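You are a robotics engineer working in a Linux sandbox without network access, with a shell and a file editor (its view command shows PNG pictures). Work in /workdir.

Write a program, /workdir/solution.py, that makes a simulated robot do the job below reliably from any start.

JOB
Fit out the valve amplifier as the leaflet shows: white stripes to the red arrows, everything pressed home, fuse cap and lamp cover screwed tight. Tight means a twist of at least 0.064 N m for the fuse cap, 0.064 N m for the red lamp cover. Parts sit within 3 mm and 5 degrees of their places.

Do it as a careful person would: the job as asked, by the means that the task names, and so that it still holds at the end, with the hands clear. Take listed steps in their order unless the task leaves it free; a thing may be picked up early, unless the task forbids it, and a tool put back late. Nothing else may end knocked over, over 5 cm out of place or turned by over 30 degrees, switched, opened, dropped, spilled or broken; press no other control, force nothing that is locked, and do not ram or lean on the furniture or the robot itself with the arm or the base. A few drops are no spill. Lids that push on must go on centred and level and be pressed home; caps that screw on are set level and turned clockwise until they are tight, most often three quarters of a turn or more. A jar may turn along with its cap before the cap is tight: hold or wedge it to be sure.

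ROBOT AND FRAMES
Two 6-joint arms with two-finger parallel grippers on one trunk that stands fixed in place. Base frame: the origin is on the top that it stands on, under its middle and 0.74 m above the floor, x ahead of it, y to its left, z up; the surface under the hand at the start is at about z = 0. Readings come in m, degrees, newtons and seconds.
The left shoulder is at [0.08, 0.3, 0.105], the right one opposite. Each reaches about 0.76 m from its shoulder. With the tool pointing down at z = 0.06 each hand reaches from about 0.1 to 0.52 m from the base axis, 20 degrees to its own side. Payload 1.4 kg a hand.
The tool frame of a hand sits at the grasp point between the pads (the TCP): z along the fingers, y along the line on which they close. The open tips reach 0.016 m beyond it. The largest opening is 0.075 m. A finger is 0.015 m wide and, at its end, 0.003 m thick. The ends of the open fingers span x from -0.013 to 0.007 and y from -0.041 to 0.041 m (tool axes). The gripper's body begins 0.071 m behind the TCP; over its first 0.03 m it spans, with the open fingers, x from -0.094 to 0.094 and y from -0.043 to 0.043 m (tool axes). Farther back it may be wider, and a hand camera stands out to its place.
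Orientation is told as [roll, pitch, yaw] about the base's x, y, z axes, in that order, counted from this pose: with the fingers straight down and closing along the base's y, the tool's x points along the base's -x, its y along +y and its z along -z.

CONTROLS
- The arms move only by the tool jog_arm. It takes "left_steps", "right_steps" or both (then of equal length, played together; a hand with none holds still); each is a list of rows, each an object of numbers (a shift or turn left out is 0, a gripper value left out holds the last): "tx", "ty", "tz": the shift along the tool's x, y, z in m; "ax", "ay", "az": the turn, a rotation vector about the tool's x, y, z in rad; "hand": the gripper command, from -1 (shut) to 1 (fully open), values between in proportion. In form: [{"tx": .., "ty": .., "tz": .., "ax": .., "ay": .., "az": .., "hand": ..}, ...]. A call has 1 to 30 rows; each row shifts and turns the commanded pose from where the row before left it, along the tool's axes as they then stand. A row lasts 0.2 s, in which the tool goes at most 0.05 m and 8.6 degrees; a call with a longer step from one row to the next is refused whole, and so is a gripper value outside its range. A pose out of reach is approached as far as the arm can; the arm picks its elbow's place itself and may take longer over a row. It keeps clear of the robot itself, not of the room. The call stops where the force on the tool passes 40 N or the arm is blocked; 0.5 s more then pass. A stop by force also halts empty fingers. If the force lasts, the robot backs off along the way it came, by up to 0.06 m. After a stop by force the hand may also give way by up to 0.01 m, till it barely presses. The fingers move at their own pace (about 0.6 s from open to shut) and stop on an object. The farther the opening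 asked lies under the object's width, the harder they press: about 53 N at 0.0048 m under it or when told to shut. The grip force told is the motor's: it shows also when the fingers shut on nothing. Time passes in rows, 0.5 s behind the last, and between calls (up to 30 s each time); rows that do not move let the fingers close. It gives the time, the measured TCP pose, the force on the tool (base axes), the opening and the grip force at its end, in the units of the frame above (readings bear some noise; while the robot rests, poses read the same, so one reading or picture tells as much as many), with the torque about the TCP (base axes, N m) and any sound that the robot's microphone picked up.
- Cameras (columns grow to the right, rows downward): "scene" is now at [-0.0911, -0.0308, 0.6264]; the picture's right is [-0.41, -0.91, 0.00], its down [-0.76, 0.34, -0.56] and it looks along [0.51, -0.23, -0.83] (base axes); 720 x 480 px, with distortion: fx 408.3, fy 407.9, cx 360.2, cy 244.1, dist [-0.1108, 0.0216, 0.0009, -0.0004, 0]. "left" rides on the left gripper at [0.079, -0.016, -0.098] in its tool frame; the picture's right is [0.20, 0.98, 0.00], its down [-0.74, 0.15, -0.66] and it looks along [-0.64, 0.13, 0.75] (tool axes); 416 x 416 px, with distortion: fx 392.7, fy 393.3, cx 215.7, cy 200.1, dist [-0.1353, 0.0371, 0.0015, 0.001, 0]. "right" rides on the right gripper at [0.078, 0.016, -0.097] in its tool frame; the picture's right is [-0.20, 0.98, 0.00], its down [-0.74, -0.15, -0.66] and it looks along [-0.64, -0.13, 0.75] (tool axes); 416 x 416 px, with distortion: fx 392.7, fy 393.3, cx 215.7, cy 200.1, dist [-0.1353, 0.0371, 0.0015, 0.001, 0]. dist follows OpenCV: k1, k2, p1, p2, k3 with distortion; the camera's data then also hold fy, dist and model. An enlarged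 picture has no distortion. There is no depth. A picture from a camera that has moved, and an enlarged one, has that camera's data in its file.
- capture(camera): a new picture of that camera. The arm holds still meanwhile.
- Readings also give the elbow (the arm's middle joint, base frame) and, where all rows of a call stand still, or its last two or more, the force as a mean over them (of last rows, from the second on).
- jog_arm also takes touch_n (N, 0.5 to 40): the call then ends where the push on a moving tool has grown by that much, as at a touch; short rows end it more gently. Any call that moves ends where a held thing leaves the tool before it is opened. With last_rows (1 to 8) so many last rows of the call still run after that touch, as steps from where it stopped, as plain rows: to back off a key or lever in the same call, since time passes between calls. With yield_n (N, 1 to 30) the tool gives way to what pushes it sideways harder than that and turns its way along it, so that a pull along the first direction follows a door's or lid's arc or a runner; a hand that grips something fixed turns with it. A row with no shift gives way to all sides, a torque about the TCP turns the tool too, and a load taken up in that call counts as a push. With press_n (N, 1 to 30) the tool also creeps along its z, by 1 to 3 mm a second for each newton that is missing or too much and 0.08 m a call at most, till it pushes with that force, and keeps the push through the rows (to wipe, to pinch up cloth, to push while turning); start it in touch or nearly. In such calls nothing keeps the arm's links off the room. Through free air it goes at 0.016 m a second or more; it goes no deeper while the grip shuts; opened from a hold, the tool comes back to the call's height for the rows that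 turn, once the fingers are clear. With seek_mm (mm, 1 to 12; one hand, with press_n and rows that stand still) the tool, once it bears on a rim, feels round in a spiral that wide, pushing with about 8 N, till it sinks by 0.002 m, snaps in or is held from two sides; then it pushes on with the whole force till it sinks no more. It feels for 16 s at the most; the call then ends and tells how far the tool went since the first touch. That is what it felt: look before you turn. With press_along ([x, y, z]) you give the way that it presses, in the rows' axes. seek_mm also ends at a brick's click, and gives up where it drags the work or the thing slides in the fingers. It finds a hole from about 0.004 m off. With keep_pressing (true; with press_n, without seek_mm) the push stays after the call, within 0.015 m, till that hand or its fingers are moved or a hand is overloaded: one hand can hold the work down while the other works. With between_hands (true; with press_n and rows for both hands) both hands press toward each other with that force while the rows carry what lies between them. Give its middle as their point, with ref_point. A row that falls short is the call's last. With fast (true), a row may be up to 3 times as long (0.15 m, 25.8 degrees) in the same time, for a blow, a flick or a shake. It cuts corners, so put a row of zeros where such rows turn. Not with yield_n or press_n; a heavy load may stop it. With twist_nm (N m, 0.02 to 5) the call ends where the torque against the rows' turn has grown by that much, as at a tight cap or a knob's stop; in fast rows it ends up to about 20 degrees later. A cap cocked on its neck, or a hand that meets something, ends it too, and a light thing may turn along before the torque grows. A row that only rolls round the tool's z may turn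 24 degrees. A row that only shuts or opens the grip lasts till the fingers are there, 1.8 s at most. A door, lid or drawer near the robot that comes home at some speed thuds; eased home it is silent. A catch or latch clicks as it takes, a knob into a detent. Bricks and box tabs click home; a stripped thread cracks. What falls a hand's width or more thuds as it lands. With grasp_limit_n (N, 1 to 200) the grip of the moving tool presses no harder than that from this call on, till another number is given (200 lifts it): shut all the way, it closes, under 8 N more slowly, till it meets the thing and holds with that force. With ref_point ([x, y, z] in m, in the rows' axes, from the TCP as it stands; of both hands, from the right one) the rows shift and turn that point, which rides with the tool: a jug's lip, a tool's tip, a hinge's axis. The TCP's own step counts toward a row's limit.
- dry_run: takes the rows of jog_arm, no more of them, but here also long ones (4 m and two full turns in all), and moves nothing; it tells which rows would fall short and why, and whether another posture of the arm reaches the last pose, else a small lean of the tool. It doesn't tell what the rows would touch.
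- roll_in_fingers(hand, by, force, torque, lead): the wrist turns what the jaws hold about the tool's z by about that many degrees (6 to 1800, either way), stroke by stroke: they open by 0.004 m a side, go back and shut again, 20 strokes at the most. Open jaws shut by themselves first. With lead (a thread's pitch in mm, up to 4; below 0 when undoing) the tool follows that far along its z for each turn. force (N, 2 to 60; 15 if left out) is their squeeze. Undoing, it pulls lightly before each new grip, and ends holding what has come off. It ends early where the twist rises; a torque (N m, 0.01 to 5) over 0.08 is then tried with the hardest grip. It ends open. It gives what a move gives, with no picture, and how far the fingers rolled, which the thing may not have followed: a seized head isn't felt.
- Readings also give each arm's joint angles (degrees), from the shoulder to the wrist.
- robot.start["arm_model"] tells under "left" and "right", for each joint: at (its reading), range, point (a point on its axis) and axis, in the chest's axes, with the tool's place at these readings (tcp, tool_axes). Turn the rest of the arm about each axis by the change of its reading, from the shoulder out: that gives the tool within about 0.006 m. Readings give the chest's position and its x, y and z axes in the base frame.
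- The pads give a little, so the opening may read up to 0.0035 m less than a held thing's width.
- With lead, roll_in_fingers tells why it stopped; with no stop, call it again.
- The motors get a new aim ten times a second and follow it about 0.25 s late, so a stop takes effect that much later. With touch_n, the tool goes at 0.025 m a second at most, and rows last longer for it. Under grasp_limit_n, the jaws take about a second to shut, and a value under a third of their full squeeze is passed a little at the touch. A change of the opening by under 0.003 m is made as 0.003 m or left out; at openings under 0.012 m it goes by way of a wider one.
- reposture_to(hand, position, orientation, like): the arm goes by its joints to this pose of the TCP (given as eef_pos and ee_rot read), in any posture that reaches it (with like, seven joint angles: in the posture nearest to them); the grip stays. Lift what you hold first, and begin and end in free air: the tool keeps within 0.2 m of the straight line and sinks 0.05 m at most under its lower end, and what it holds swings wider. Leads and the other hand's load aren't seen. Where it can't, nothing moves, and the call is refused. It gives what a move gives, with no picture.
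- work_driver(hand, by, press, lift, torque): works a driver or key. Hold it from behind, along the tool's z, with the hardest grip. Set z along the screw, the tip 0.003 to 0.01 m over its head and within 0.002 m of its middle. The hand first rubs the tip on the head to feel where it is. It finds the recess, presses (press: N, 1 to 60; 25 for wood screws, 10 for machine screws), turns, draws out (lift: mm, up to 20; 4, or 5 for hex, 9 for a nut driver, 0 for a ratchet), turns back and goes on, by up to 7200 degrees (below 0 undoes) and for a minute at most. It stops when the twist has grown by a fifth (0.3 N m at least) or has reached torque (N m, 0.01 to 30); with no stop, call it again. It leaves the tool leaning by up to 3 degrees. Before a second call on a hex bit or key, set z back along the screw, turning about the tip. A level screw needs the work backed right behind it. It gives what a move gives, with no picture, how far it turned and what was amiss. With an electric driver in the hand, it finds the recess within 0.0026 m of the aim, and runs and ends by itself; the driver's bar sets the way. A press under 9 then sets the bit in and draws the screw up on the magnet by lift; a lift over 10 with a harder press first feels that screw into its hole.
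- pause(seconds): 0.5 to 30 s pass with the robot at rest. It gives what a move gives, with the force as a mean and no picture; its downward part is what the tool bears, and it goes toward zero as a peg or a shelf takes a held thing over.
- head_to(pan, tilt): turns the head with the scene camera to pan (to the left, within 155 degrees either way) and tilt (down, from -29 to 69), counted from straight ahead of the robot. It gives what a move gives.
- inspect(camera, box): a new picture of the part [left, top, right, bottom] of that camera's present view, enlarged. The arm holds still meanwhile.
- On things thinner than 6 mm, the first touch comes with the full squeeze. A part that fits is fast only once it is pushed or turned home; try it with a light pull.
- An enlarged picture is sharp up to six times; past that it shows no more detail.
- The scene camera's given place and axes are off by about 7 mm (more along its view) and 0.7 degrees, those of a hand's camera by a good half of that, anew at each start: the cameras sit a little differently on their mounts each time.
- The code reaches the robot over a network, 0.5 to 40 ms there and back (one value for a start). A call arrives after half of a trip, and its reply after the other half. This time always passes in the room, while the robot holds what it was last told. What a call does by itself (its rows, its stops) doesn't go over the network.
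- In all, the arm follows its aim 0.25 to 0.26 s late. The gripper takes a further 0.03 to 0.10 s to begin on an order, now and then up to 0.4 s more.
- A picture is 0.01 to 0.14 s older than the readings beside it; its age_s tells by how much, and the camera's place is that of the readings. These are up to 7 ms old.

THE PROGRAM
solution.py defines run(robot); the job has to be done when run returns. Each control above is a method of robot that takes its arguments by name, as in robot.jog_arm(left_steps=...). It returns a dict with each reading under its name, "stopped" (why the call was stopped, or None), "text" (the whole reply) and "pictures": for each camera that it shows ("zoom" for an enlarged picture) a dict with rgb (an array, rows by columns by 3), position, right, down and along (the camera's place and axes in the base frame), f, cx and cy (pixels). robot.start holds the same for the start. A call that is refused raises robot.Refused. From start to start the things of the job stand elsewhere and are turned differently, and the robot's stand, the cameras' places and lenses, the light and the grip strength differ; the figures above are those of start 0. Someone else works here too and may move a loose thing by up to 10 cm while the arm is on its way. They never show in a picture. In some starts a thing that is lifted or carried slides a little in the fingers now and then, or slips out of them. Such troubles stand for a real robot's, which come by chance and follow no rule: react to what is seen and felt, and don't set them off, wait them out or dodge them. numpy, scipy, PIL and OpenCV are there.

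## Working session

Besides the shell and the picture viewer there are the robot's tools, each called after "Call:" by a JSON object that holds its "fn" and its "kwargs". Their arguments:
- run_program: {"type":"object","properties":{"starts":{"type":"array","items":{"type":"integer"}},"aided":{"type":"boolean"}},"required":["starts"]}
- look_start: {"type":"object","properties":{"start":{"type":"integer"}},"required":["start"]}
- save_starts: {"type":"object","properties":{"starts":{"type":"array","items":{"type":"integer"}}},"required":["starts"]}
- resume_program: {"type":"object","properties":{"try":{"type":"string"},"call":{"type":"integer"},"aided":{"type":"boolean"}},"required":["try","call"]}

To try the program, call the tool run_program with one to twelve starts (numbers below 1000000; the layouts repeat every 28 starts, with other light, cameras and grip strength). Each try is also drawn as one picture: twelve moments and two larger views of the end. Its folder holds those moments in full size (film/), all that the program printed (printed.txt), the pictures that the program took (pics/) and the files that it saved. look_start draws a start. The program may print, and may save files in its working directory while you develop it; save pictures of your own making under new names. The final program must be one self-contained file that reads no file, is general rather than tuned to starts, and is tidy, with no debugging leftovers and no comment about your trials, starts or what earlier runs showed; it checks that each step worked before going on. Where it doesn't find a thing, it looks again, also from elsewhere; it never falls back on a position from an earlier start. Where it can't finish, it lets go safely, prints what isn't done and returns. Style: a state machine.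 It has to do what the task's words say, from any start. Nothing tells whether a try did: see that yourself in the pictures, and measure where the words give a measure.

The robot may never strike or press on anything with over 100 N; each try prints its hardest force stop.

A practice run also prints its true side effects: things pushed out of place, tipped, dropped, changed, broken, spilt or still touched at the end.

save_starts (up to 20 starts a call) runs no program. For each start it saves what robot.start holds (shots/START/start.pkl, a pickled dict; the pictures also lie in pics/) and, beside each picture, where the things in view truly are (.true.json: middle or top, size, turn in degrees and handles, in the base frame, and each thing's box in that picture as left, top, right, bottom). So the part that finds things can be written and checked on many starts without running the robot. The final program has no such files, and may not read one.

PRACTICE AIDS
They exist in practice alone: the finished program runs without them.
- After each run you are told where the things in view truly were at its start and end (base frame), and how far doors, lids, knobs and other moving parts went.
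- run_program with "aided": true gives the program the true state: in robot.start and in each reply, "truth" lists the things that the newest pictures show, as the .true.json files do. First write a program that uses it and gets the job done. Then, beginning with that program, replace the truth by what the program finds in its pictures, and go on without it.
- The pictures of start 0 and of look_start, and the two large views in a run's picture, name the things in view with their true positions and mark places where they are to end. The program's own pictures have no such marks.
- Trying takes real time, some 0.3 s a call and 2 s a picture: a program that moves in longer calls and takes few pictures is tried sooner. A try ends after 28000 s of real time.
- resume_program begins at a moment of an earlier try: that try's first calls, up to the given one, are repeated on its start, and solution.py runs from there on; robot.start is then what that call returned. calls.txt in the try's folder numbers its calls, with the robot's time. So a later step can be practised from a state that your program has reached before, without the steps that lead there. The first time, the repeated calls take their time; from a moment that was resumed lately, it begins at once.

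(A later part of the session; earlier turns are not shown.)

```bash
cd /workdir; sed -n 1,330p src/60_vision.py
```

```text
# ----------------------------------------------------------------------------
# Finding the parts in pictures
# ----------------------------------------------------------------------------

PALETTE = {
    "mat": [(40, 56, 79), (30, 43, 62), (58, 82, 116)],
    "dim": [(23, 31, 42), (14, 20, 28)],
    "wood": [(132, 112, 84), (85, 71, 52), (170, 146, 110)],
    "blue": [(37, 62, 115), (19, 35, 72), (55, 92, 170), (85, 118, 190)],
    "black": [(22, 22, 24), (10, 10, 11), (33, 34, 36), (30, 27, 23)],
    "brown": [(84, 54, 42), (52, 33, 25), (115, 76, 58)],
    "red": [(110, 36, 35), (62, 14, 14), (150, 55, 53), (92, 22, 22)],
    "cloth": [(114, 56, 54), (70, 33, 32)],
    "cream": [(125, 122, 112), (88, 86, 78), (185, 181, 168)],
    "metal": [(98, 100, 105), (150, 153, 160), (215, 218, 228)],
    "smoke": [(51, 56, 62), (62, 62, 64)],
    "brass": [(44, 43, 21), (95, 65, 20)],
}
BLENDS = {"grey": ("black", "smoke", "metal"), "inside": ("black", "smoke"), "dark": ("red", "black", "brown"),
          "pale": ("cream", "metal"), "steel": ("cream", "metal", "smoke"), "glass": ("dim", "wood"),
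          "ground": ("mat", "dim", "wood")}
COLOURS = list(PALETTE) + list(BLENDS)
VIEW_STEP, FACE_SAMPLES, EDGE_SAMPLES = 10 * DEG, 110, 130
LEAST_MATCH, DOUBTFUL = 0.2, 0.7
END_ON = np.cos(27 * DEG)


def colour_place(rgb):
    """Coordinates in which shading moves a colour little."""
    log = np.log(np.asarray(rgb, np.float32) + 8)
    return np.stack([log[..., 0] - log[..., 1], log[..., 2] - log[..., 1], 0.25 * log.mean(-1)], -1) / 0.06


@functools.cache
def colour_table():
    """For each colour of 64 steps a channel, how much it is of each named colour (0 to 255)."""
    places = colour_place(np.indices((64, 64, 64)).reshape(3, -1).T * 4 + 2)
    misses = np.array([np.min([np.sum((places - shade) ** 2, 1) for shade in colour_place(shades)], 0) for shades in PALETTE.values()])
    shares = np.exp((misses.min(0) - misses) / (2 + misses.min(0)))
    shares = dict(zip(PALETTE, shares / shares.sum(0)))
    return np.array([255 * sum(shares[name] for name in BLENDS.get(colour, [colour])) for colour in COLOURS]).astype(np.uint8)


def white_balance(picture, chassis, screens):
    """Gains that give the mat its own colour, or None where too little of it shows."""
    pixels = np.stack(np.meshgrid(*[np.linspace(4, size - 5, 30) for size in picture.size]), -1).reshape(-1, 2)
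    places = picture.on_level(pixels, 0.001)
    bare = (picture.rays(pixels)[:, 2] < 0) & on_mat(chassis, places) & ~screens.hide(picture.frame[:3, 3], places)
    colours = sample(cv2.blur(picture.rgb, (7, 7)), pixels[bare]).astype(float)
    blueness = colour_place(colours) @ (-1, 1, 0)
    colours = colours[(blueness > 5) & (blueness < 14)]
    return np.divide(PALETTE["mat"][0], np.median(colours, axis=0)) if len(colours) > 60 else None


class Sight:
    """A picture sorted by colour, with the known things that stand in its way."""

    def __init__(self, picture, gains, screens):
        self.picture, self.screens = picture, screens
        self.rgb = cv2.GaussianBlur(picture.rgb * np.float32(gains), (0, 0), 0.7)
        steps = np.minimum(self.rgb, 255).astype(np.int32) >> 2
        self.shares = colour_table()[:, steps @ (4096, 64, 1)].reshape(-1, picture.size[0])
        self.tones = np.sqrt(self.rgb)

    @property
    def eye(self):
        return self.picture.frame[:3, 3]

    def layer(self, colour):
        height = self.picture.size[1]
        return self.shares[COLOURS.index(colour) * height:][:height]

    def share(self, pixels, colours):
        """How much the pixels are of these colours, which are given by their numbers."""
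        inside = np.clip(pixels, 0, self.picture.size - 1)
        inside[..., 1] += colours * self.picture.size[1]
        return sample(self.shares, inside) / np.float32(255)

    def sees(self, points):
        return self.picture.holds(self.picture.project(points), 2) & ~self.screens.hide(self.eye, points)

    def edge_scores(self, points, outward, colours, width):
        """How clearly a colour ends at these points."""
        step = outward * max(width, 1.3 * self.picture.scale_at(points.reshape(-1, 3)[0]))
        inner, outer = self.picture.project(points - step), self.picture.project(points + step)
        contrast = np.linalg.norm(sample(self.tones, inner) - sample(self.tones, outer), axis=-1)
        inner_share = self.share(inner, colours)
        return 0.5 * (inner_share - self.share(outer, colours)) + 0.5 * np.tanh(contrast / 2.5) * (0.4 + 0.6 * inner_share)


@functools.cache
def part_view(kind, step):
    """Samples of a part as seen from its +x side, at so many steps from its axis.

    Each row holds a point, the outward way there and the colour's number; first come samples of faces, then of edges.
    """
    cell = kind.length / 200
    rings = []
    for (z0, r0, _), (z1, r1, colour) in zip(kind.look, kind.look[1:]):
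        if colour is None and z1 < z0:
            continue
        count = 2 + int(np.hypot(z1 - z0, r1 - r0) * MM / cell * 1.5)
        rings += [(z * MM, r * MM, COLOURS.index(colour) if colour else -1) for z, r in np.linspace((z0, r0), (z1, r1), count)]
    z, radius, colours = np.array(rings).T[..., None]
    around = np.linspace(0, 2 * np.pi, int(10 * kind.radius / cell))
    table = np.stack(np.broadcast_arrays(radius * np.cos(around), radius * np.sin(around), z, colours), -1).reshape(-1, 4)
    axes = axis_turn(1, step * VIEW_STEP)
    seen = table[:, :3] @ axes
    order = np.argsort(seen[:, 2] - (table[:, 3] == COLOURS.index("glass")), kind="stable")
    cells = np.round((seen[order, :2] - seen[:, :2].min(0)) / cell).astype(int) + 6
    index = np.full(cells.max(0) + 7, -1)
    index[cells[:, 0], cells[:, 1]] = order
    labels = np.where(index < 0, -2, table[index, 3])
    faces, edges = [], []
    for colour in np.unique(labels[labels >= 0]):
        patch = cv2.medianBlur((labels == colour).astype(np.uint8), 3)
        rim = (patch > cv2.erode(patch, np.ones((3, 3)))) & (labels == colour)
        rim &= cv2.dilate((labels == -1).astype(np.uint8), np.ones((5, 5))) == 0
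        slope = unit(-np.stack(np.gradient(cv2.GaussianBlur(patch.astype(np.float32), (0, 0), 2)), -1)) @ axes.T[:2]
        faces.append(np.insert(table[index[labels == colour]], [3, 3, 3], 0, axis=1))
        edges.append(np.column_stack([table[index[rim], :3] + 0.4 * cell * slope[rim], slope[rim], table[index[rim], 3]]))
    chance, faces, edges = np.random.default_rng(step), np.concatenate(faces), np.concatenate(edges)
    return np.concatenate([chance.choice(rows, count, replace=len(rows) < count)
                           for rows, count in ((faces, FACE_SAMPLES), (edges if len(edges) else faces, EDGE_SAMPLES))])


def agreement(sight, kind, feet, axes, width, alike=True):
    """How well poses of a part agree with a picture, and how much of each shows; poses that are alike share one view."""
    toward = unit(sight.eye - feet - axes * kind.length / 2)
    side = unit(np.cross(axes, toward))
    steps = np.round(np.arccos(np.clip(np.sum(toward * axes, -1), -1, 1)) / VIEW_STEP).astype(int)
    view = np.array([part_view(kind, step) for step in (steps[:1] if alike else steps)])
    turns = np.stack([np.cross(side, axes), side, axes], -2)
    points, colours = feet[:, None] + view[..., :3] @ turns, view[..., 6]
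    faces, edges = np.s_[:, :FACE_SAMPLES], np.s_[:, FACE_SAMPLES:]
    shows = sight.sees(points[:len(view)])
    face_scores = (1.5 * sight.share(sight.picture.project(points[faces]), colours[faces]) - 0.5) * shows[faces]
    edge_scores = sight.edge_scores(points[edges], view[edges][..., 3:6] @ turns, colours[edges], width) * shows[edges]
    return 0.4 * face_scores.mean(1) + 0.6 * edge_scores.mean(1), 0.4 * shows[faces].mean(1) + 0.6 * shows[edges].mean(1)


def climb(score, spread, rounds=7, count=70):
    """The offsets that score best, by drawing ever closer round the best so far; the score is also told how close."""
    chance, best, scatter = np.random.default_rng(0), np.zeros(len(spread)), np.diag(spread)
    for turn in range(rounds):
        draws = chance.normal(size=(count // 2, len(best))) @ scatter
        draws = best + np.concatenate([0 * draws[:1], draws, -draws])
        leaders = draws[np.argsort(-score(draws, 0.6 ** turn))[:count // 8]]
        best = leaders.mean(0)
        scatter = np.linalg.cholesky(0.6 * np.atleast_2d(np.cov(leaders.T)) + np.diag(np.square(spread)) * (0.45 * 0.6 ** turn) ** 2).T
    return best


def fit_part(sights, kind, poses, spread, reach, rounds=7):
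    """The best foot and axis among those that a function makes of offsets."""
    def score(offsets, closeness):
        feet, axes = poses(offsets)
        stray = 0.002 * np.sum((offsets / spread) ** 2, 1)
        return sum(agreement(sight, kind, feet, axes, reach * closeness)[0] for sight in sights) - stray

    feet, axes = poses(climb(score, spread, rounds)[None])
    return feet[0], axes[0]


def fit_resting(sights, bench, kind, foot, axis, reach):
    """Fits a part that stands or lies about there."""
    middle = foot + axis * kind.length / 2
    if abs(axis[2]) > 0.8:
        def poses(offsets):
            return foot + np.pad(offsets, ((0, 0), (0, 1))), np.tile(axis, (len(offsets), 1))
        return fit_part(sights, kind, poses, [reach, reach], reach / 2)

    def poses(offsets):
        return bench.laid(kind, middle + offsets * (1, 1, 0), heading(axis) + offsets[:, 2])
    return fit_part(sights, kind, poses, [reach, reach, 2.5 * reach / kind.length], reach / 2)


def bare_share(sight, bench, part):
    """The share of a part's outline beyond which the mat or a board shows, of that where one of them should."""
    pixels = sight.picture.project(part.corners())
    if pixels.min() < -2000:
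        return 0.0
    outline = pixels[ConvexHull(pixels).vertices]
    lengths = np.cumsum(np.linalg.norm(outline - np.roll(outline, 1, 0), axis=1))
    outline = np.column_stack([np.interp(np.arange(40) / 40 * lengths[-1], lengths, row, period=lengths[-1]) for row in outline.T])
    outline += unit(outline - pixels.mean(0)) * 0.004 / sight.picture.scale_at(part.middle)
    shows = sight.sees(bench.ground(sight, outline))
    return (np.sum(sight.share(outline, COLOURS.index("ground"))[shows]) + 2) / (np.sum(shows) + 6)


def quality_of(sight, bench, part):
    """How surely a picture shows this part: it has to match, to be mostly in view and to stand out from the ground."""
    score, shown = agreement(sight, part.kind, part.frame[None, :3, 3], part.frame[None, :3, 2], 0.0008)
    return float(score[0] / max(shown[0], 0.8) * np.clip((bare_share(sight, bench, part) - 0.2) / 0.55, 0, 1))


def spots(sight, bench, kind):
    """Pixels round which a picture has the kind's mark colour in front of open ground, outside of the known parts."""
    picture, layer = sight.picture, sight.layer(kind.mark[0]).astype(np.float32)
    for outline in (picture.project(part.corners()) for part in bench.parts if part.sure):
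        if outline.min() > -2000:
            cv2.fillConvexPoly(layer, cv2.convexHull(np.round(outline).astype(np.int32)), 0)
    level = picture.on_level(picture.size / 2, kind.radius)[0]
    size = max(3, int(0.8 * min(kind.radius, 0.011) / min(picture.scale_at(level), 0.002)) | 1)
    patches = cv2.GaussianBlur(layer, (0, 0), size / 2.5) + cv2.GaussianBlur(layer, (0, 0), size) / 2
    rows, columns = np.nonzero((patches == cv2.dilate(patches, np.ones((2 * size + 1, 2 * size + 1)))) & (patches > 140))
    pixels = np.column_stack([columns, rows]).astype(float)
    pixels = pixels[picture.holds(pixels, 1.5 * size)]
    if not len(pixels):
        return pixels
    places = bench.ground(sight, pixels)
    ring = circle(16) @ picture.frame[:3, :3].T
    around = picture.project(places[:, None] + ring * (kind.radius + min(kind.length / 2, 0.018)))
    bare = sight.share(around, COLOURS.index("ground")).mean(1)
    return pixels[(picture.rays(pixels)[:, 2] < 0) & on_mat(bench.chassis, places) & sight.sees(places) & (bare > 0.15)]


def likelihood(kind, feet, axes):
    """A penalty for ways of resting that a part would hardly come to."""
    upright, lying = axes[..., 2] > 0.8, abs(axes[..., 2]) <= 0.8
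    if kind.stripe:
        usual = lying | upright & (feet[..., 2] > 0.004)
    else:
        usual = upright if kind in STANDERS else lying
    return np.where(usual, 0.0, -0.12)


def explain(sight, bench, kind, pixel, solids):
    """The part that best explains a spot of its mark colour, or None."""
    mark = kind.mark[1] * MM
    level = circle(24)
    tops = np.array([0.0, TRAY_TOP, RACK_TOP])
    places = np.concatenate([sight.picture.on_level(pixel, kind.radius + top) for top in tops])
    misfits = abs(bench.level_at(places) - tops)
    places = places[misfits == misfits.min()]
    slides = (-0.026, -0.013, 0, 0.013, 0.026) if kind in (SHIELD, CAPACITOR) else (0,)
    middles = np.concatenate([place + level * (kind.length / 2 - mark + slide) for place in places for slide in slides])
    feet, axes = bench.laid(kind, middles, np.resize(heading(level), len(middles)))
    for upright in (True, False) if kind in (SHIELD, KNOB, CAPACITOR, CAP) else (True,):
        for height in (mark - kind.length / 4, mark, mark + kind.length / 4):
            ground = bench.stood(kind, sight.picture.on_level(pixel, height)[0])[0][2]
            foot, axis = bench.stood(kind, sight.picture.on_level(pixel, ground + height)[0], upright)
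            feet, axes = np.vstack([feet, foot]), np.vstack([axes, axis])
    scores, shown = agreement(sight, kind, feet, axes, 0.25 * kind.radius, alike=False)
    cores = feet[:, None] + axes[:, None] * np.array([0.35, 0.5, 0.8])[:, None] * kind.length
    scores += likelihood(kind, feet, axes)
    scores[(gaps(solids, cores, 0.4 * kind.radius, floor=False) < 0) | (shown < 0.4)] = -1
    fits = []
    while len(fits) < 3 and scores.max() > max([0.2] + [0.6 * part.quality for part in fits]):
        best = np.argmax(scores)
        foot, axis = fit_resting([sight], bench, kind, feet[best], axes[best], 0.3 * kind.radius + 0.001)
        fits.append(Part(kind, resting_frame(foot, axis)))
        fits[-1].quality = quality_of(sight, bench, fits[-1]) + likelihood(kind, foot, axis)
        scores[axes @ axes[best] > 0.8] = -1
    return max(fits, key=lambda part: part.quality, default=None)


def overlap(first, second):
    cores = first.point(np.array([0.2, 0.5, 0.8]) * first.kind.length)
    return gaps(second.solids(), cores, 0.5 * first.kind.radius, floor=False) < 0


def find_parts(sights, bench, kinds):
    """Parts of these kinds that show and do not overlap, best first."""
    solids, found = bench.fixtures() + [solid for part in bench.parts if part.sure for solid in part.solids()], []
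    for kind in kinds:
        seeds = [(sight, pixel) for sight in sights for pixel in spots(sight, bench, kind)]
        for sight, pixel in sorted(seeds, key=lambda seed: np.max(abs(seed[1] / seed[0].picture.size - 0.5))):
            sure = [solid for part in found if part.quality > part.kind.least + 0.05 for solid in part.solids()]
            ray = np.linspace(*bench.ground(sight, pixel[None]), *sight.picture.on_level(pixel, 0.1), 30)
            if gaps(sure, ray, 0.002, floor=False) > 0:
                part = explain(sight, bench, kind, pixel, solids)
                if part and part.quality > LEAST_MATCH:
                    part.quality = min(refit(sight, bench, part, 0.1 * kind.radius + 0.0012), 2.2 * part.quality)
                    if part.quality > DOUBTFUL * kind.least:
                        found.append(part)
    kept = []
    for part in sorted(found, key=lambda part: -part.quality / part.kind.least * part.kind.length ** 0.3):
        if not any(overlap(part, other) or overlap(other, part) for other in kept):
            kept.append(part)
    return kept


def study(sight, part):
    """Learns what a picture tells of a valve's stripe or of a shield's closed end."""
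    if part.kind.stripe:
        find_stripe(sight, part)
    if part.kind is SHIELD and not part.oriented:
        find_closed_end(sight, part)


def find_stripe(sight, part):
    """Turns a valve's frame to its stripe, or to where that can still be; returns whether it shows."""
    ring, step = circle(len(STRIPE_ANGLES)) @ part.frame[:3, :3].T, STRIPE_ANGLES[1]
    points = part.point(np.linspace(*part.kind.stripe, 9) * MM)[:, None] + 0.0143 * ring
    shows = sight.sees(points)
    if part.kind is CAPACITOR:
        shows &= ~Screens([part.solids()[1].corners()]).hide(sight.eye, points)
    facing = np.where(shows.sum(0) >= 4, ring @ unit(sight.eye - points.mean((0, 1))), 0.0)
    white = sample(sight.rgb, sight.picture.project(points)).min(-1)
    ridges = np.ma.median(np.ma.array(white - np.maximum(np.roll(white, 4, 1), np.roll(white, -4, 1)), mask=~shows), 0).filled(0)
    ridges = np.where(facing > 0.25, ridges, 0.0)
    best = np.argmax(ridges)
    found = ridges[best] > 30
    if found:
        offsets = np.arange(-4, 5)
        weights = np.maximum(ridges.take(best + offsets, mode="wrap") - ridges[best] / 3, 0)
        turn, part.stripe_seen = best + offsets @ weights / weights.sum(), True
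        part.no_stripe[:] = False
    else:
        bare = facing > 0.45
        part.no_stripe = bare if np.all(part.no_stripe | bare) else part.no_stripe | bare
        turn = 0
        if part.no_stripe[0]:
            apart = abs(wrap(STRIPE_ANGLES[:, None] - STRIPE_ANGLES[part.no_stripe])).min(1)
            turn, part.stripe_seen = np.argmax(apart), False
            part.no_stripe = np.roll(part.no_stripe, -turn)
    part.frame = part.frame @ spun(turn * step)
    return found


def find_closed_end(sight, part):
    """Puts a shield the right way round if its nearer end shows: the closed one has a small hole."""
    facing = unit(sight.eye - part.middle) @ part.frame[:3, 2]
    face = part.frame @ pose(place=(0, 0, SHIELD.length * (facing > 0)))
    if abs(facing) < 0.35 or not sight.sees(apply(face, 0.011 * circle(8) + 0.001 * np.sign(facing) * UP)).all():
        return
    centres = level_grid((-0.008, 0.008), (-0.008, 0.008), 0.0, 0.0007).reshape(-1, 1, 3)
```

```bash
cd /workdir; awk '($1>=1560 && $1<=1625) || ($1>=1880 && $1<=1990)' runs/034_start1/log.txt | grep -v -E "cpu [0-9.]+ $" | cut -c1-150 | head -120
```

```text
1561    CONFIRM #186 red lamp cover q 0.67 d [-1.9 -0.6  1.3] tilt 0.4 err [-1.8  0.9 -0.5] tyaw 176/121 ttilt 0 
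1564    CONFIRM #187 red lamp cover q 0.66 d [-1.  -0.6 -0. ] tilt 0.7 err [-1.8  0.9 -0.5] tyaw 176/121 ttilt 0 
1569    twist 0.09 w 16.1 z 96.0 F [-1.9  0.6  1.1]
1571    twist 0.08 w 16.1 z 95.9 F [-5.4  0.   0.1]
1577    twist 0.07 w 15.1 z 97.7 F [ 2.4 -1.   4.2]
1578    twist 0.07 w 14.8 z 97.3 F [-0.2 -0.1  3.3]
1585    twist 0.11 w 15.6 z 96.3 F [ 1.1 -2.3  3.3]
1586    twist 0.15 w 15.6 z 96.1 F [ 1.2 -2.   3.4]
1593    twist 0.09 w 15.6 z 97.3 F [ 1.8 -2.3  3.6]
1594    twist 0.07 w 15.6 z 97.1 F [-3.9  1.4  0.4]
1600    twist 0.09 w 14.8 z 97.5 F [-3.2  2.  -0.5]
1602    twist 0.06 w 14.8 z 97.3 F [-3.   1.6 -0.2]
1608    twist 0.06 w 15.3 z 97.3 F [ 3.4 -3.9  3.4]
1610    twist 0.05 w 15.3 z 96.9 F [-0.2 -0.8  0.7]
1615    ! jog_arm stopped in row 1 (right hand): the held thing left the tool; the commanded pose is now the measured one
1615 TROUBLE in screw : no red lamp cover is between the fingers
1615    GIVE UP red lamp cover [ -65.3 -147.1   78.5]
1619 search cpu 0.4 [('red lamp cover', 1)] unseen 176
1622 search cpu 0.3 [('red lamp cover', 1)] unseen 160
1885    hover miss [ 0.9 -0.9  1.9]
1893    hover miss [ 1.6 -1.5  3.3]
1895    stir 3.1 from [-61.5 -87.3  79.6] F [ 1.8 -0.5  5.3]
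1903    push 8.0 foot [-67.1 -83.4  82.3] F [-1.   0.1 -0.6]
1903    stir 3.1 from [-67.1 -83.4  82.3] F [-1.   0.1 -0.6]
1910    push 8.0 foot [-67.4 -83.1  83.5] F [-2.7 -0.6 -2.1]
1910    lower -> False foot [-67.4 -83.1  83.5] aim [-63.6 -85.7  78. ]
1911    inhand #206 q 0.75 reg 13 stripe 1 d [ 0.4 -0.2 -0.1] [ 0.1 -0.1 -0. ] foot [-65.1 -82.3 108.3] err [ 1.8  1.1 -0.7] tyaw 33/-87 ttilt 3
1911    holder [-63.4 -85.6  55.5] d [0.1 0.1 0. ]
1917    hover miss [ 2.5 -1.8  1.5]
1925    hover miss [ 2.5 -1.9  1.7]
1926    stir 3.1 from [-61.  -86.4  79.7] F [-0.4 -1.4  2.3]
1934    push 8.0 foot [-64.5 -81.9  80.7] F [-0.4 -0.3  0.4]
1934    stir 3.1 from [-64.5 -81.9  80.7] F [-0.4 -0.3  0.4]
1941    push 8.0 foot [-65.7 -82.1  81.2] F [-2.1 -0.3 -0.4]
1941    lower -> False foot [-65.7 -82.1  81.2] aim [-63.4 -85.6  78. ]
1942    inhand #207 q 0.77 reg 13 stripe 1 d [-0.2  0.2  0.1] [ 0.1 -0.  -0. ] foot [-63.5 -81.3 108.1] err [ 1.3  1.  -0.9] tyaw 33/-87 ttilt 3
1942    holder [-63.9 -86.   55.5] d [-0.4 -0.3  0. ]
1948    hover miss [ 2.1 -2.2  3. ]
1956    hover miss [ 2.9 -2.6  3. ]
1958    stir 3.1 from [-61.6 -88.   79.9] F [ 1.1 -0.5  2.9]
1965    push 8.0 foot [-64.6 -82.3  79.9] F [-2.  -0.7  1.6]
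1965    lower -> True foot [-64.6 -82.3  79.9] aim [-63.9 -86.   78. ]
1968    CONFIRM #208 fuse cap q 0.16 d [-0.4  0.3 -0.3] tilt 0.7 err [ 2.8 -3.9 -1. ] tyaw 33/-87 ttilt 33 
1970    CONFIRM #209 fuse cap q 0.14 d [ 0.6 -0.1 -0.8] tilt 0.3 err [ 2.8 -3.9 -1. ] tyaw 33/-87 ttilt 33 
1979 TROUBLE in screw : no fuse cap is between the fingers
1979    GIVE UP fuse cap [-63.9 -86.   87. ]
1983 search cpu 0.3 [('red lamp cover', 1), ('fuse cap', 1)] unseen 74
1983 search cpu 0.0 [('red lamp cover', 1), ('fuse cap', 1)] unseen 74
```

```bash
cd /workdir; wc -l src/*; cat src/30_rig.py
```

```text
   198 src/10_geometry.py
   347 src/20_calibration.py
   239 src/30_rig.py
   249 src/40_space.py
   352 src/50_parts.py
   403 src/60_vision.py
   214 src/65_edges.py
   366 src/70_plan.py
   341 src/80_eyes.py
   322 src/85_hands.py
   302 src/90_job.py
  3333 total

# ----------------------------------------------------------------------------
# The robot, moved in true (calibrated) poses
# ----------------------------------------------------------------------------

FULL_OPENING = 0.075
ROW_SECONDS = 0.2
JOINT_LAG, MOST_BEND = 0.3 * DEG, 11 * DEG
STIFFNESS = np.array([85.0, 85.0, 85.0, 12.0, 12.0, 12.0])
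ROW_KEYS = ("tx", "ty", "tz", "ax", "ay", "az")
ROW_LIMITS = np.array([0.049, 8.4 * DEG])


def straight_poses(start, end, count):
    """Evenly spaced poses after the start, up to the end."""
    step = step_between(start, end)
    shares = np.arange(1, count + 1)[:, None] / count
    return start @ pose(Rotation.from_rotvec(shares * step[3:]).as_matrix(), shares * step[:3])


def rows_through(poses):
    return [dict(zip(ROW_KEYS, map(float, step))) for step in step_between(np.array(poses[:-1]), np.array(poses[1:]))]


def bent(side, joints, point, force):
    """What the soft arm has to be told, so that in this posture a point of the tool exerts that force."""
    return joints + slopes(lambda posture: apply(tool_pose(side, posture), point), joints)[1].T @ force / STIFFNESS


class Rig:
    """The arms, the head and the cameras."""

    def __init__(self, robot):
        self.robot, self.reply = robot, robot.start
        self.calibration = Calibration(robot.start)
        self.commanded = {side: read_tool(robot.start, side) for side in SIDES}
        self.lenses = {name: Picture(name, data) for name, data in robot.start["pictures"].items()}
        self.aim = {side: FULL_OPENING for side in SIDES}
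        self.stopped, self.heard = set(), ""

    def call(self, control, **arguments):
        try:
            reply = getattr(self.robot, control)(**arguments)
        except self.robot.Refused as refusal:
            raise Trouble(f"{control} was refused: {refusal}") from None
        self.heard += "".join(line for line in reply["text"].splitlines() if line.startswith("heard"))
        if "left_eef_pos" in reply:
            self.reply = reply
            for side in SIDES:
                self.calibration.arm_moved(side, self.read_joints(side))
        return reply

    def read_joints(self, side):
        joints = joints_for(side, read_tool(self.reply, side))
        told = np.array(self.reply[side + "_joint angles"])[[0, 1, 3, 4, 5, 6]] * DEG
        return joints if np.all(abs(joints - told) < 1 * DEG) else told

    def joints(self, side):
        return self.calibration.true_joints(side, self.read_joints(side))

    def tool(self, side):
        return tool_pose(side, self.joints(side))

    def width(self, side):
        return self.reply[side + "_width"]

    def latches(self):
        """How many more snaps than pops have been heard."""
        return self.heard.count("snap") - self.heard.count("pop")

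    def twist(self, side):
        """The torque on the tool about the upright."""
        return self.reply[side + "_ft_torque"][2]

    # Looking

    def turn_head(self, point):
        offset = point - self.lenses["scene"].told[:3, 3]
        tilt = np.arctan2(-offset[2], np.hypot(offset[0], offset[1]))
        self.call("head_to", pan=float(np.clip(heading(offset) / DEG, -150, 150)), tilt=float(np.clip(tilt / DEG, -25, 68)))
        self.calibration.head_moved()
        return self.look("scene")

    def look(self, camera):
        picture = Picture(camera, self.call("capture", camera=camera)["pictures"][camera])
        self.calibration.locate(picture)
        self.lenses[camera] = picture
        return picture

    def lens(self, camera):
        """The camera as it stands now, for telling where things will show."""
        lens = self.lenses[camera]
        view = Picture.__new__(Picture)
        view.__dict__.update(lens.__dict__)
        if camera != "scene":
            view.told = read_tool(self.reply, camera) @ self.calibration.nominal_mount[camera]
        self.calibration.locate(view)
        return view

    def look_closely(self, camera, points, border=0.01):
        """An enlarged picture of these points, or None if they are out of view."""
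        lens, points = self.lens(camera), np.reshape(points, (-1, 3))
        pixels = lens.project(points)
        if pixels.min() < -2000 or not lens.holds(pixels.mean(0), 4):
            return None
        half = (np.ptp(pixels, axis=0) / 2 + border / lens.scale_at(points.mean(0)))
        half = np.maximum(half, lens.size / 12)
        middle = (pixels.min(0) + pixels.max(0)) / 2
        low, high = np.maximum(middle - half, 0), np.minimum(middle + half, lens.size - 1)
        if np.all(high - low > 0.8 * lens.size):
            return self.look(camera)
        reply = self.call("inspect", camera=camera, box=[int(round(v)) for v in (*low, *high)])
        picture = Picture(camera, reply["pictures"]["zoom"])
        self.calibration.locate(picture)
        return picture

    # Moving

    def jog(self, side, joints, opening=None, **options):
        """Runs through true postures, one for each row. The fingers narrow in the first row or widen in the last."""
        joints = np.reshape(joints, (-1, 6))
        if np.isnan(joints).any():
            raise Trouble("a pose is out of reach")
        anchors = np.unique(np.r_[np.arange(0, len(joints), 5), len(joints) - 1])
        errors = np.array([joints[k] - self.calibration.read_joints(side, joints[k]) for k in anchors])
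        errors = np.column_stack([np.interp(np.arange(len(joints)), anchors, column) for column in errors.T])
        poses, limits = [self.commanded[side]], ROW_LIMITS * (3 if options.get("fast") else 1)
        for target in tool_pose(side, np.clip(joints - errors, JOINT_LOW, JOINT_HIGH)):
            sizes = np.linalg.norm(step_between(poses[-1], target).reshape(2, 3), axis=1)
            poses += list(straight_poses(poses[-1], target, 1 + int(max(sizes / limits))))
        rows = rows_through(poses)
        if opening is not None:
            rows[0 if opening < self.aim[side] else -1]["hand"] = self.grip_command(side, opening)
        for first in range(0, len(rows), 30):
            reply = self.call("jog_arm", **{side + "_steps": rows[first:first + 30]}, **options)
            if reply["stopped"] or "out of reach" in reply["text"]:
                self.commanded[side] = read_tool(reply, side)
                self.stopped.add(side)
                if reply["stopped"]:
                    raise Trouble(f"the {side} arm has stopped: {reply['stopped']}")
                self.relax(side)
                if np.any(np.linalg.norm(step_between(self.commanded[side], poses[-1]).reshape(2, 3), axis=1) > (0.004, 3 * DEG)):
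                    raise Astray(f"a pose is out of the {side} arm's reach")
                return
        self.commanded[side] = poses[-1]

    def would_reach(self, side, tool):
        """Whether the robot lets the tool come to a pose, however near to its own body that is."""
        joints = joints_for(side, shifted(tool, 0.002 * unit(arm_root(side) * (1, 1, 0) - tool[:3, 3])))
        if np.isnan(joints).any() or own_arm_gaps(side, joints)[0] > 0.005:
            return True
        way = np.linspace(self.read_joints(side), self.calibration.read_joints(side, joints), 5)[1:]
        return "no clear posture" not in self.call("dry_run", **{side + "_steps": rows_through([self.commanded[side], *tool_pose(side, way)])})["text"]

    def relax(self, side):
        """After a stop, makes the pose in which the arm stands exactly its commanded one."""
        if side in self.stopped:
            self.stopped.remove(side)
            told, reply = read_tool(self.reply, side), self.reply
            self.call("reposture_to", hand=side, position=reply[side + "_eef_pos"], orientation=reply[side + "_ee_rot"])
            self.commanded[side] = told

    def grip_command(self, side, opening):
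        self.aim[side] = float(np.clip(opening, 0, FULL_OPENING))
        return 2 * self.aim[side] / FULL_OPENING - 1

    def set_fingers(self, side, opening, squeeze=200.0):
        self.call("jog_arm", **{side + "_steps": [{"hand": self.grip_command(side, opening)}]}, grasp_limit_n=squeeze)

    def glide(self, side, target, speed=0.08, lead=0.0):
        """Moves the tool in a straight line; the lead is added to the joints to make up for their lag."""
        start = self.tool(side)
        step = step_between(start, target)
        count = int(np.ceil(max(np.linalg.norm(step[:3]) / (speed * ROW_SECONDS), np.linalg.norm(step[3:]) / (6 * DEG), 1)))
        self.jog(side, joints_for(side, straight_poses(start, target, count)) + lead)

    def lead_toward(self, side, target):
        """By how much the joints have to be told past a pose to get there."""
        return JOINT_LAG * np.clip((joints_for(side, target) - self.joints(side)) / JOINT_LAG, -1, 1)

    def push(self, side, point, force):
        """Bends the soft arm so that a point of the tool pushes straight down; returns how high the point then is."""
        told = self.calibration.true_joints(side, joints_for(side, self.commanded[side]))
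        goal = bent(side, self.joints(side), point, -UP * force)
        try:
            self.jog(side, told + np.array([0.4, 0.75, 1, 1])[:, None] * (goal - told))
        except Trouble:
            self.relax(side)
        return apply(self.tool(side), point)[2]

    def most_push(self, side, point):
        """The hardest such push under which the wrist does not give too much."""
        joints = self.joints(side)
        return MOST_BEND / abs(bent(side, joints, point, -UP) - joints).max()

    def ease(self, side):
        """Takes the push off the arm."""
        told = self.calibration.true_joints(side, joints_for(side, self.commanded[side]))
        self.jog(side, np.linspace(told, self.joints(side), 3)[1:])


class Descent:
    """Brings a point of the tool exactly over a place and lowers it from there.

    Friction leaves each joint short of its aim by a steady amount if it always comes from
    the same side, so each approach starts a little higher and learns from the one before.
    """

    def __init__(self, rig, side, point, target):
        self.rig, self.side, self.point, self.target = rig, side, point, target
        run_up = joints_for(side, shifted(target, 0.007 * UP)) - joints_for(side, target)
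        self.run_up = np.copysign(np.maximum(abs(run_up), 0.7 * DEG), run_up)
        self.lead = -JOINT_LAG * np.sign(self.run_up)

    def miss(self):
        return apply(self.rig.tool(self.side), self.point) - apply(self.target, self.point)

    def hover_at(self, target, tolerance):
        self.target, goal = target, joints_for(self.side, target)
        for _ in range(4):
            self.rig.jog(self.side, [goal + self.run_up] * 2 + [goal + share * self.run_up + self.lead for share in (0.4, 0)])
            self.lead = np.clip(self.lead + goal - self.rig.joints(self.side), -4 * JOINT_LAG, 4 * JOINT_LAG)
            if np.linalg.norm(self.miss()[:2]) < tolerance:
                return

    def sink(self, depth, speed=0.02):
        """Goes down by so much; returns how far the point has stayed above that."""
        start, self.target = self.target, shifted(self.target, -depth * UP)
        poses = straight_poses(start, self.target, int(np.ceil(max(abs(depth) / (speed * ROW_SECONDS), 1))))
        self.rig.jog(self.side, joints_for(self.side, poses) + self.lead)
        return self.miss()[2]

    def feel_down(self, rim, level):
        """Lowers the point in short steps past a rim, till it is held up or at the level; returns how high it then is."""
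        for stop in np.unique(np.maximum(rim - np.r_[0.004, np.arange(0.009, 0.08, 0.01)], level - 0.001))[::-1]:
            short = self.sink(max(apply(self.target, self.point)[2] - stop, 0), 0.02 if stop > rim - 0.01 else 0.05)
            if short > 0.0028 and self.sink(0.0025) - short > 0.0012:
                break
        return apply(self.rig.tool(self.side), self.point)[2]
```

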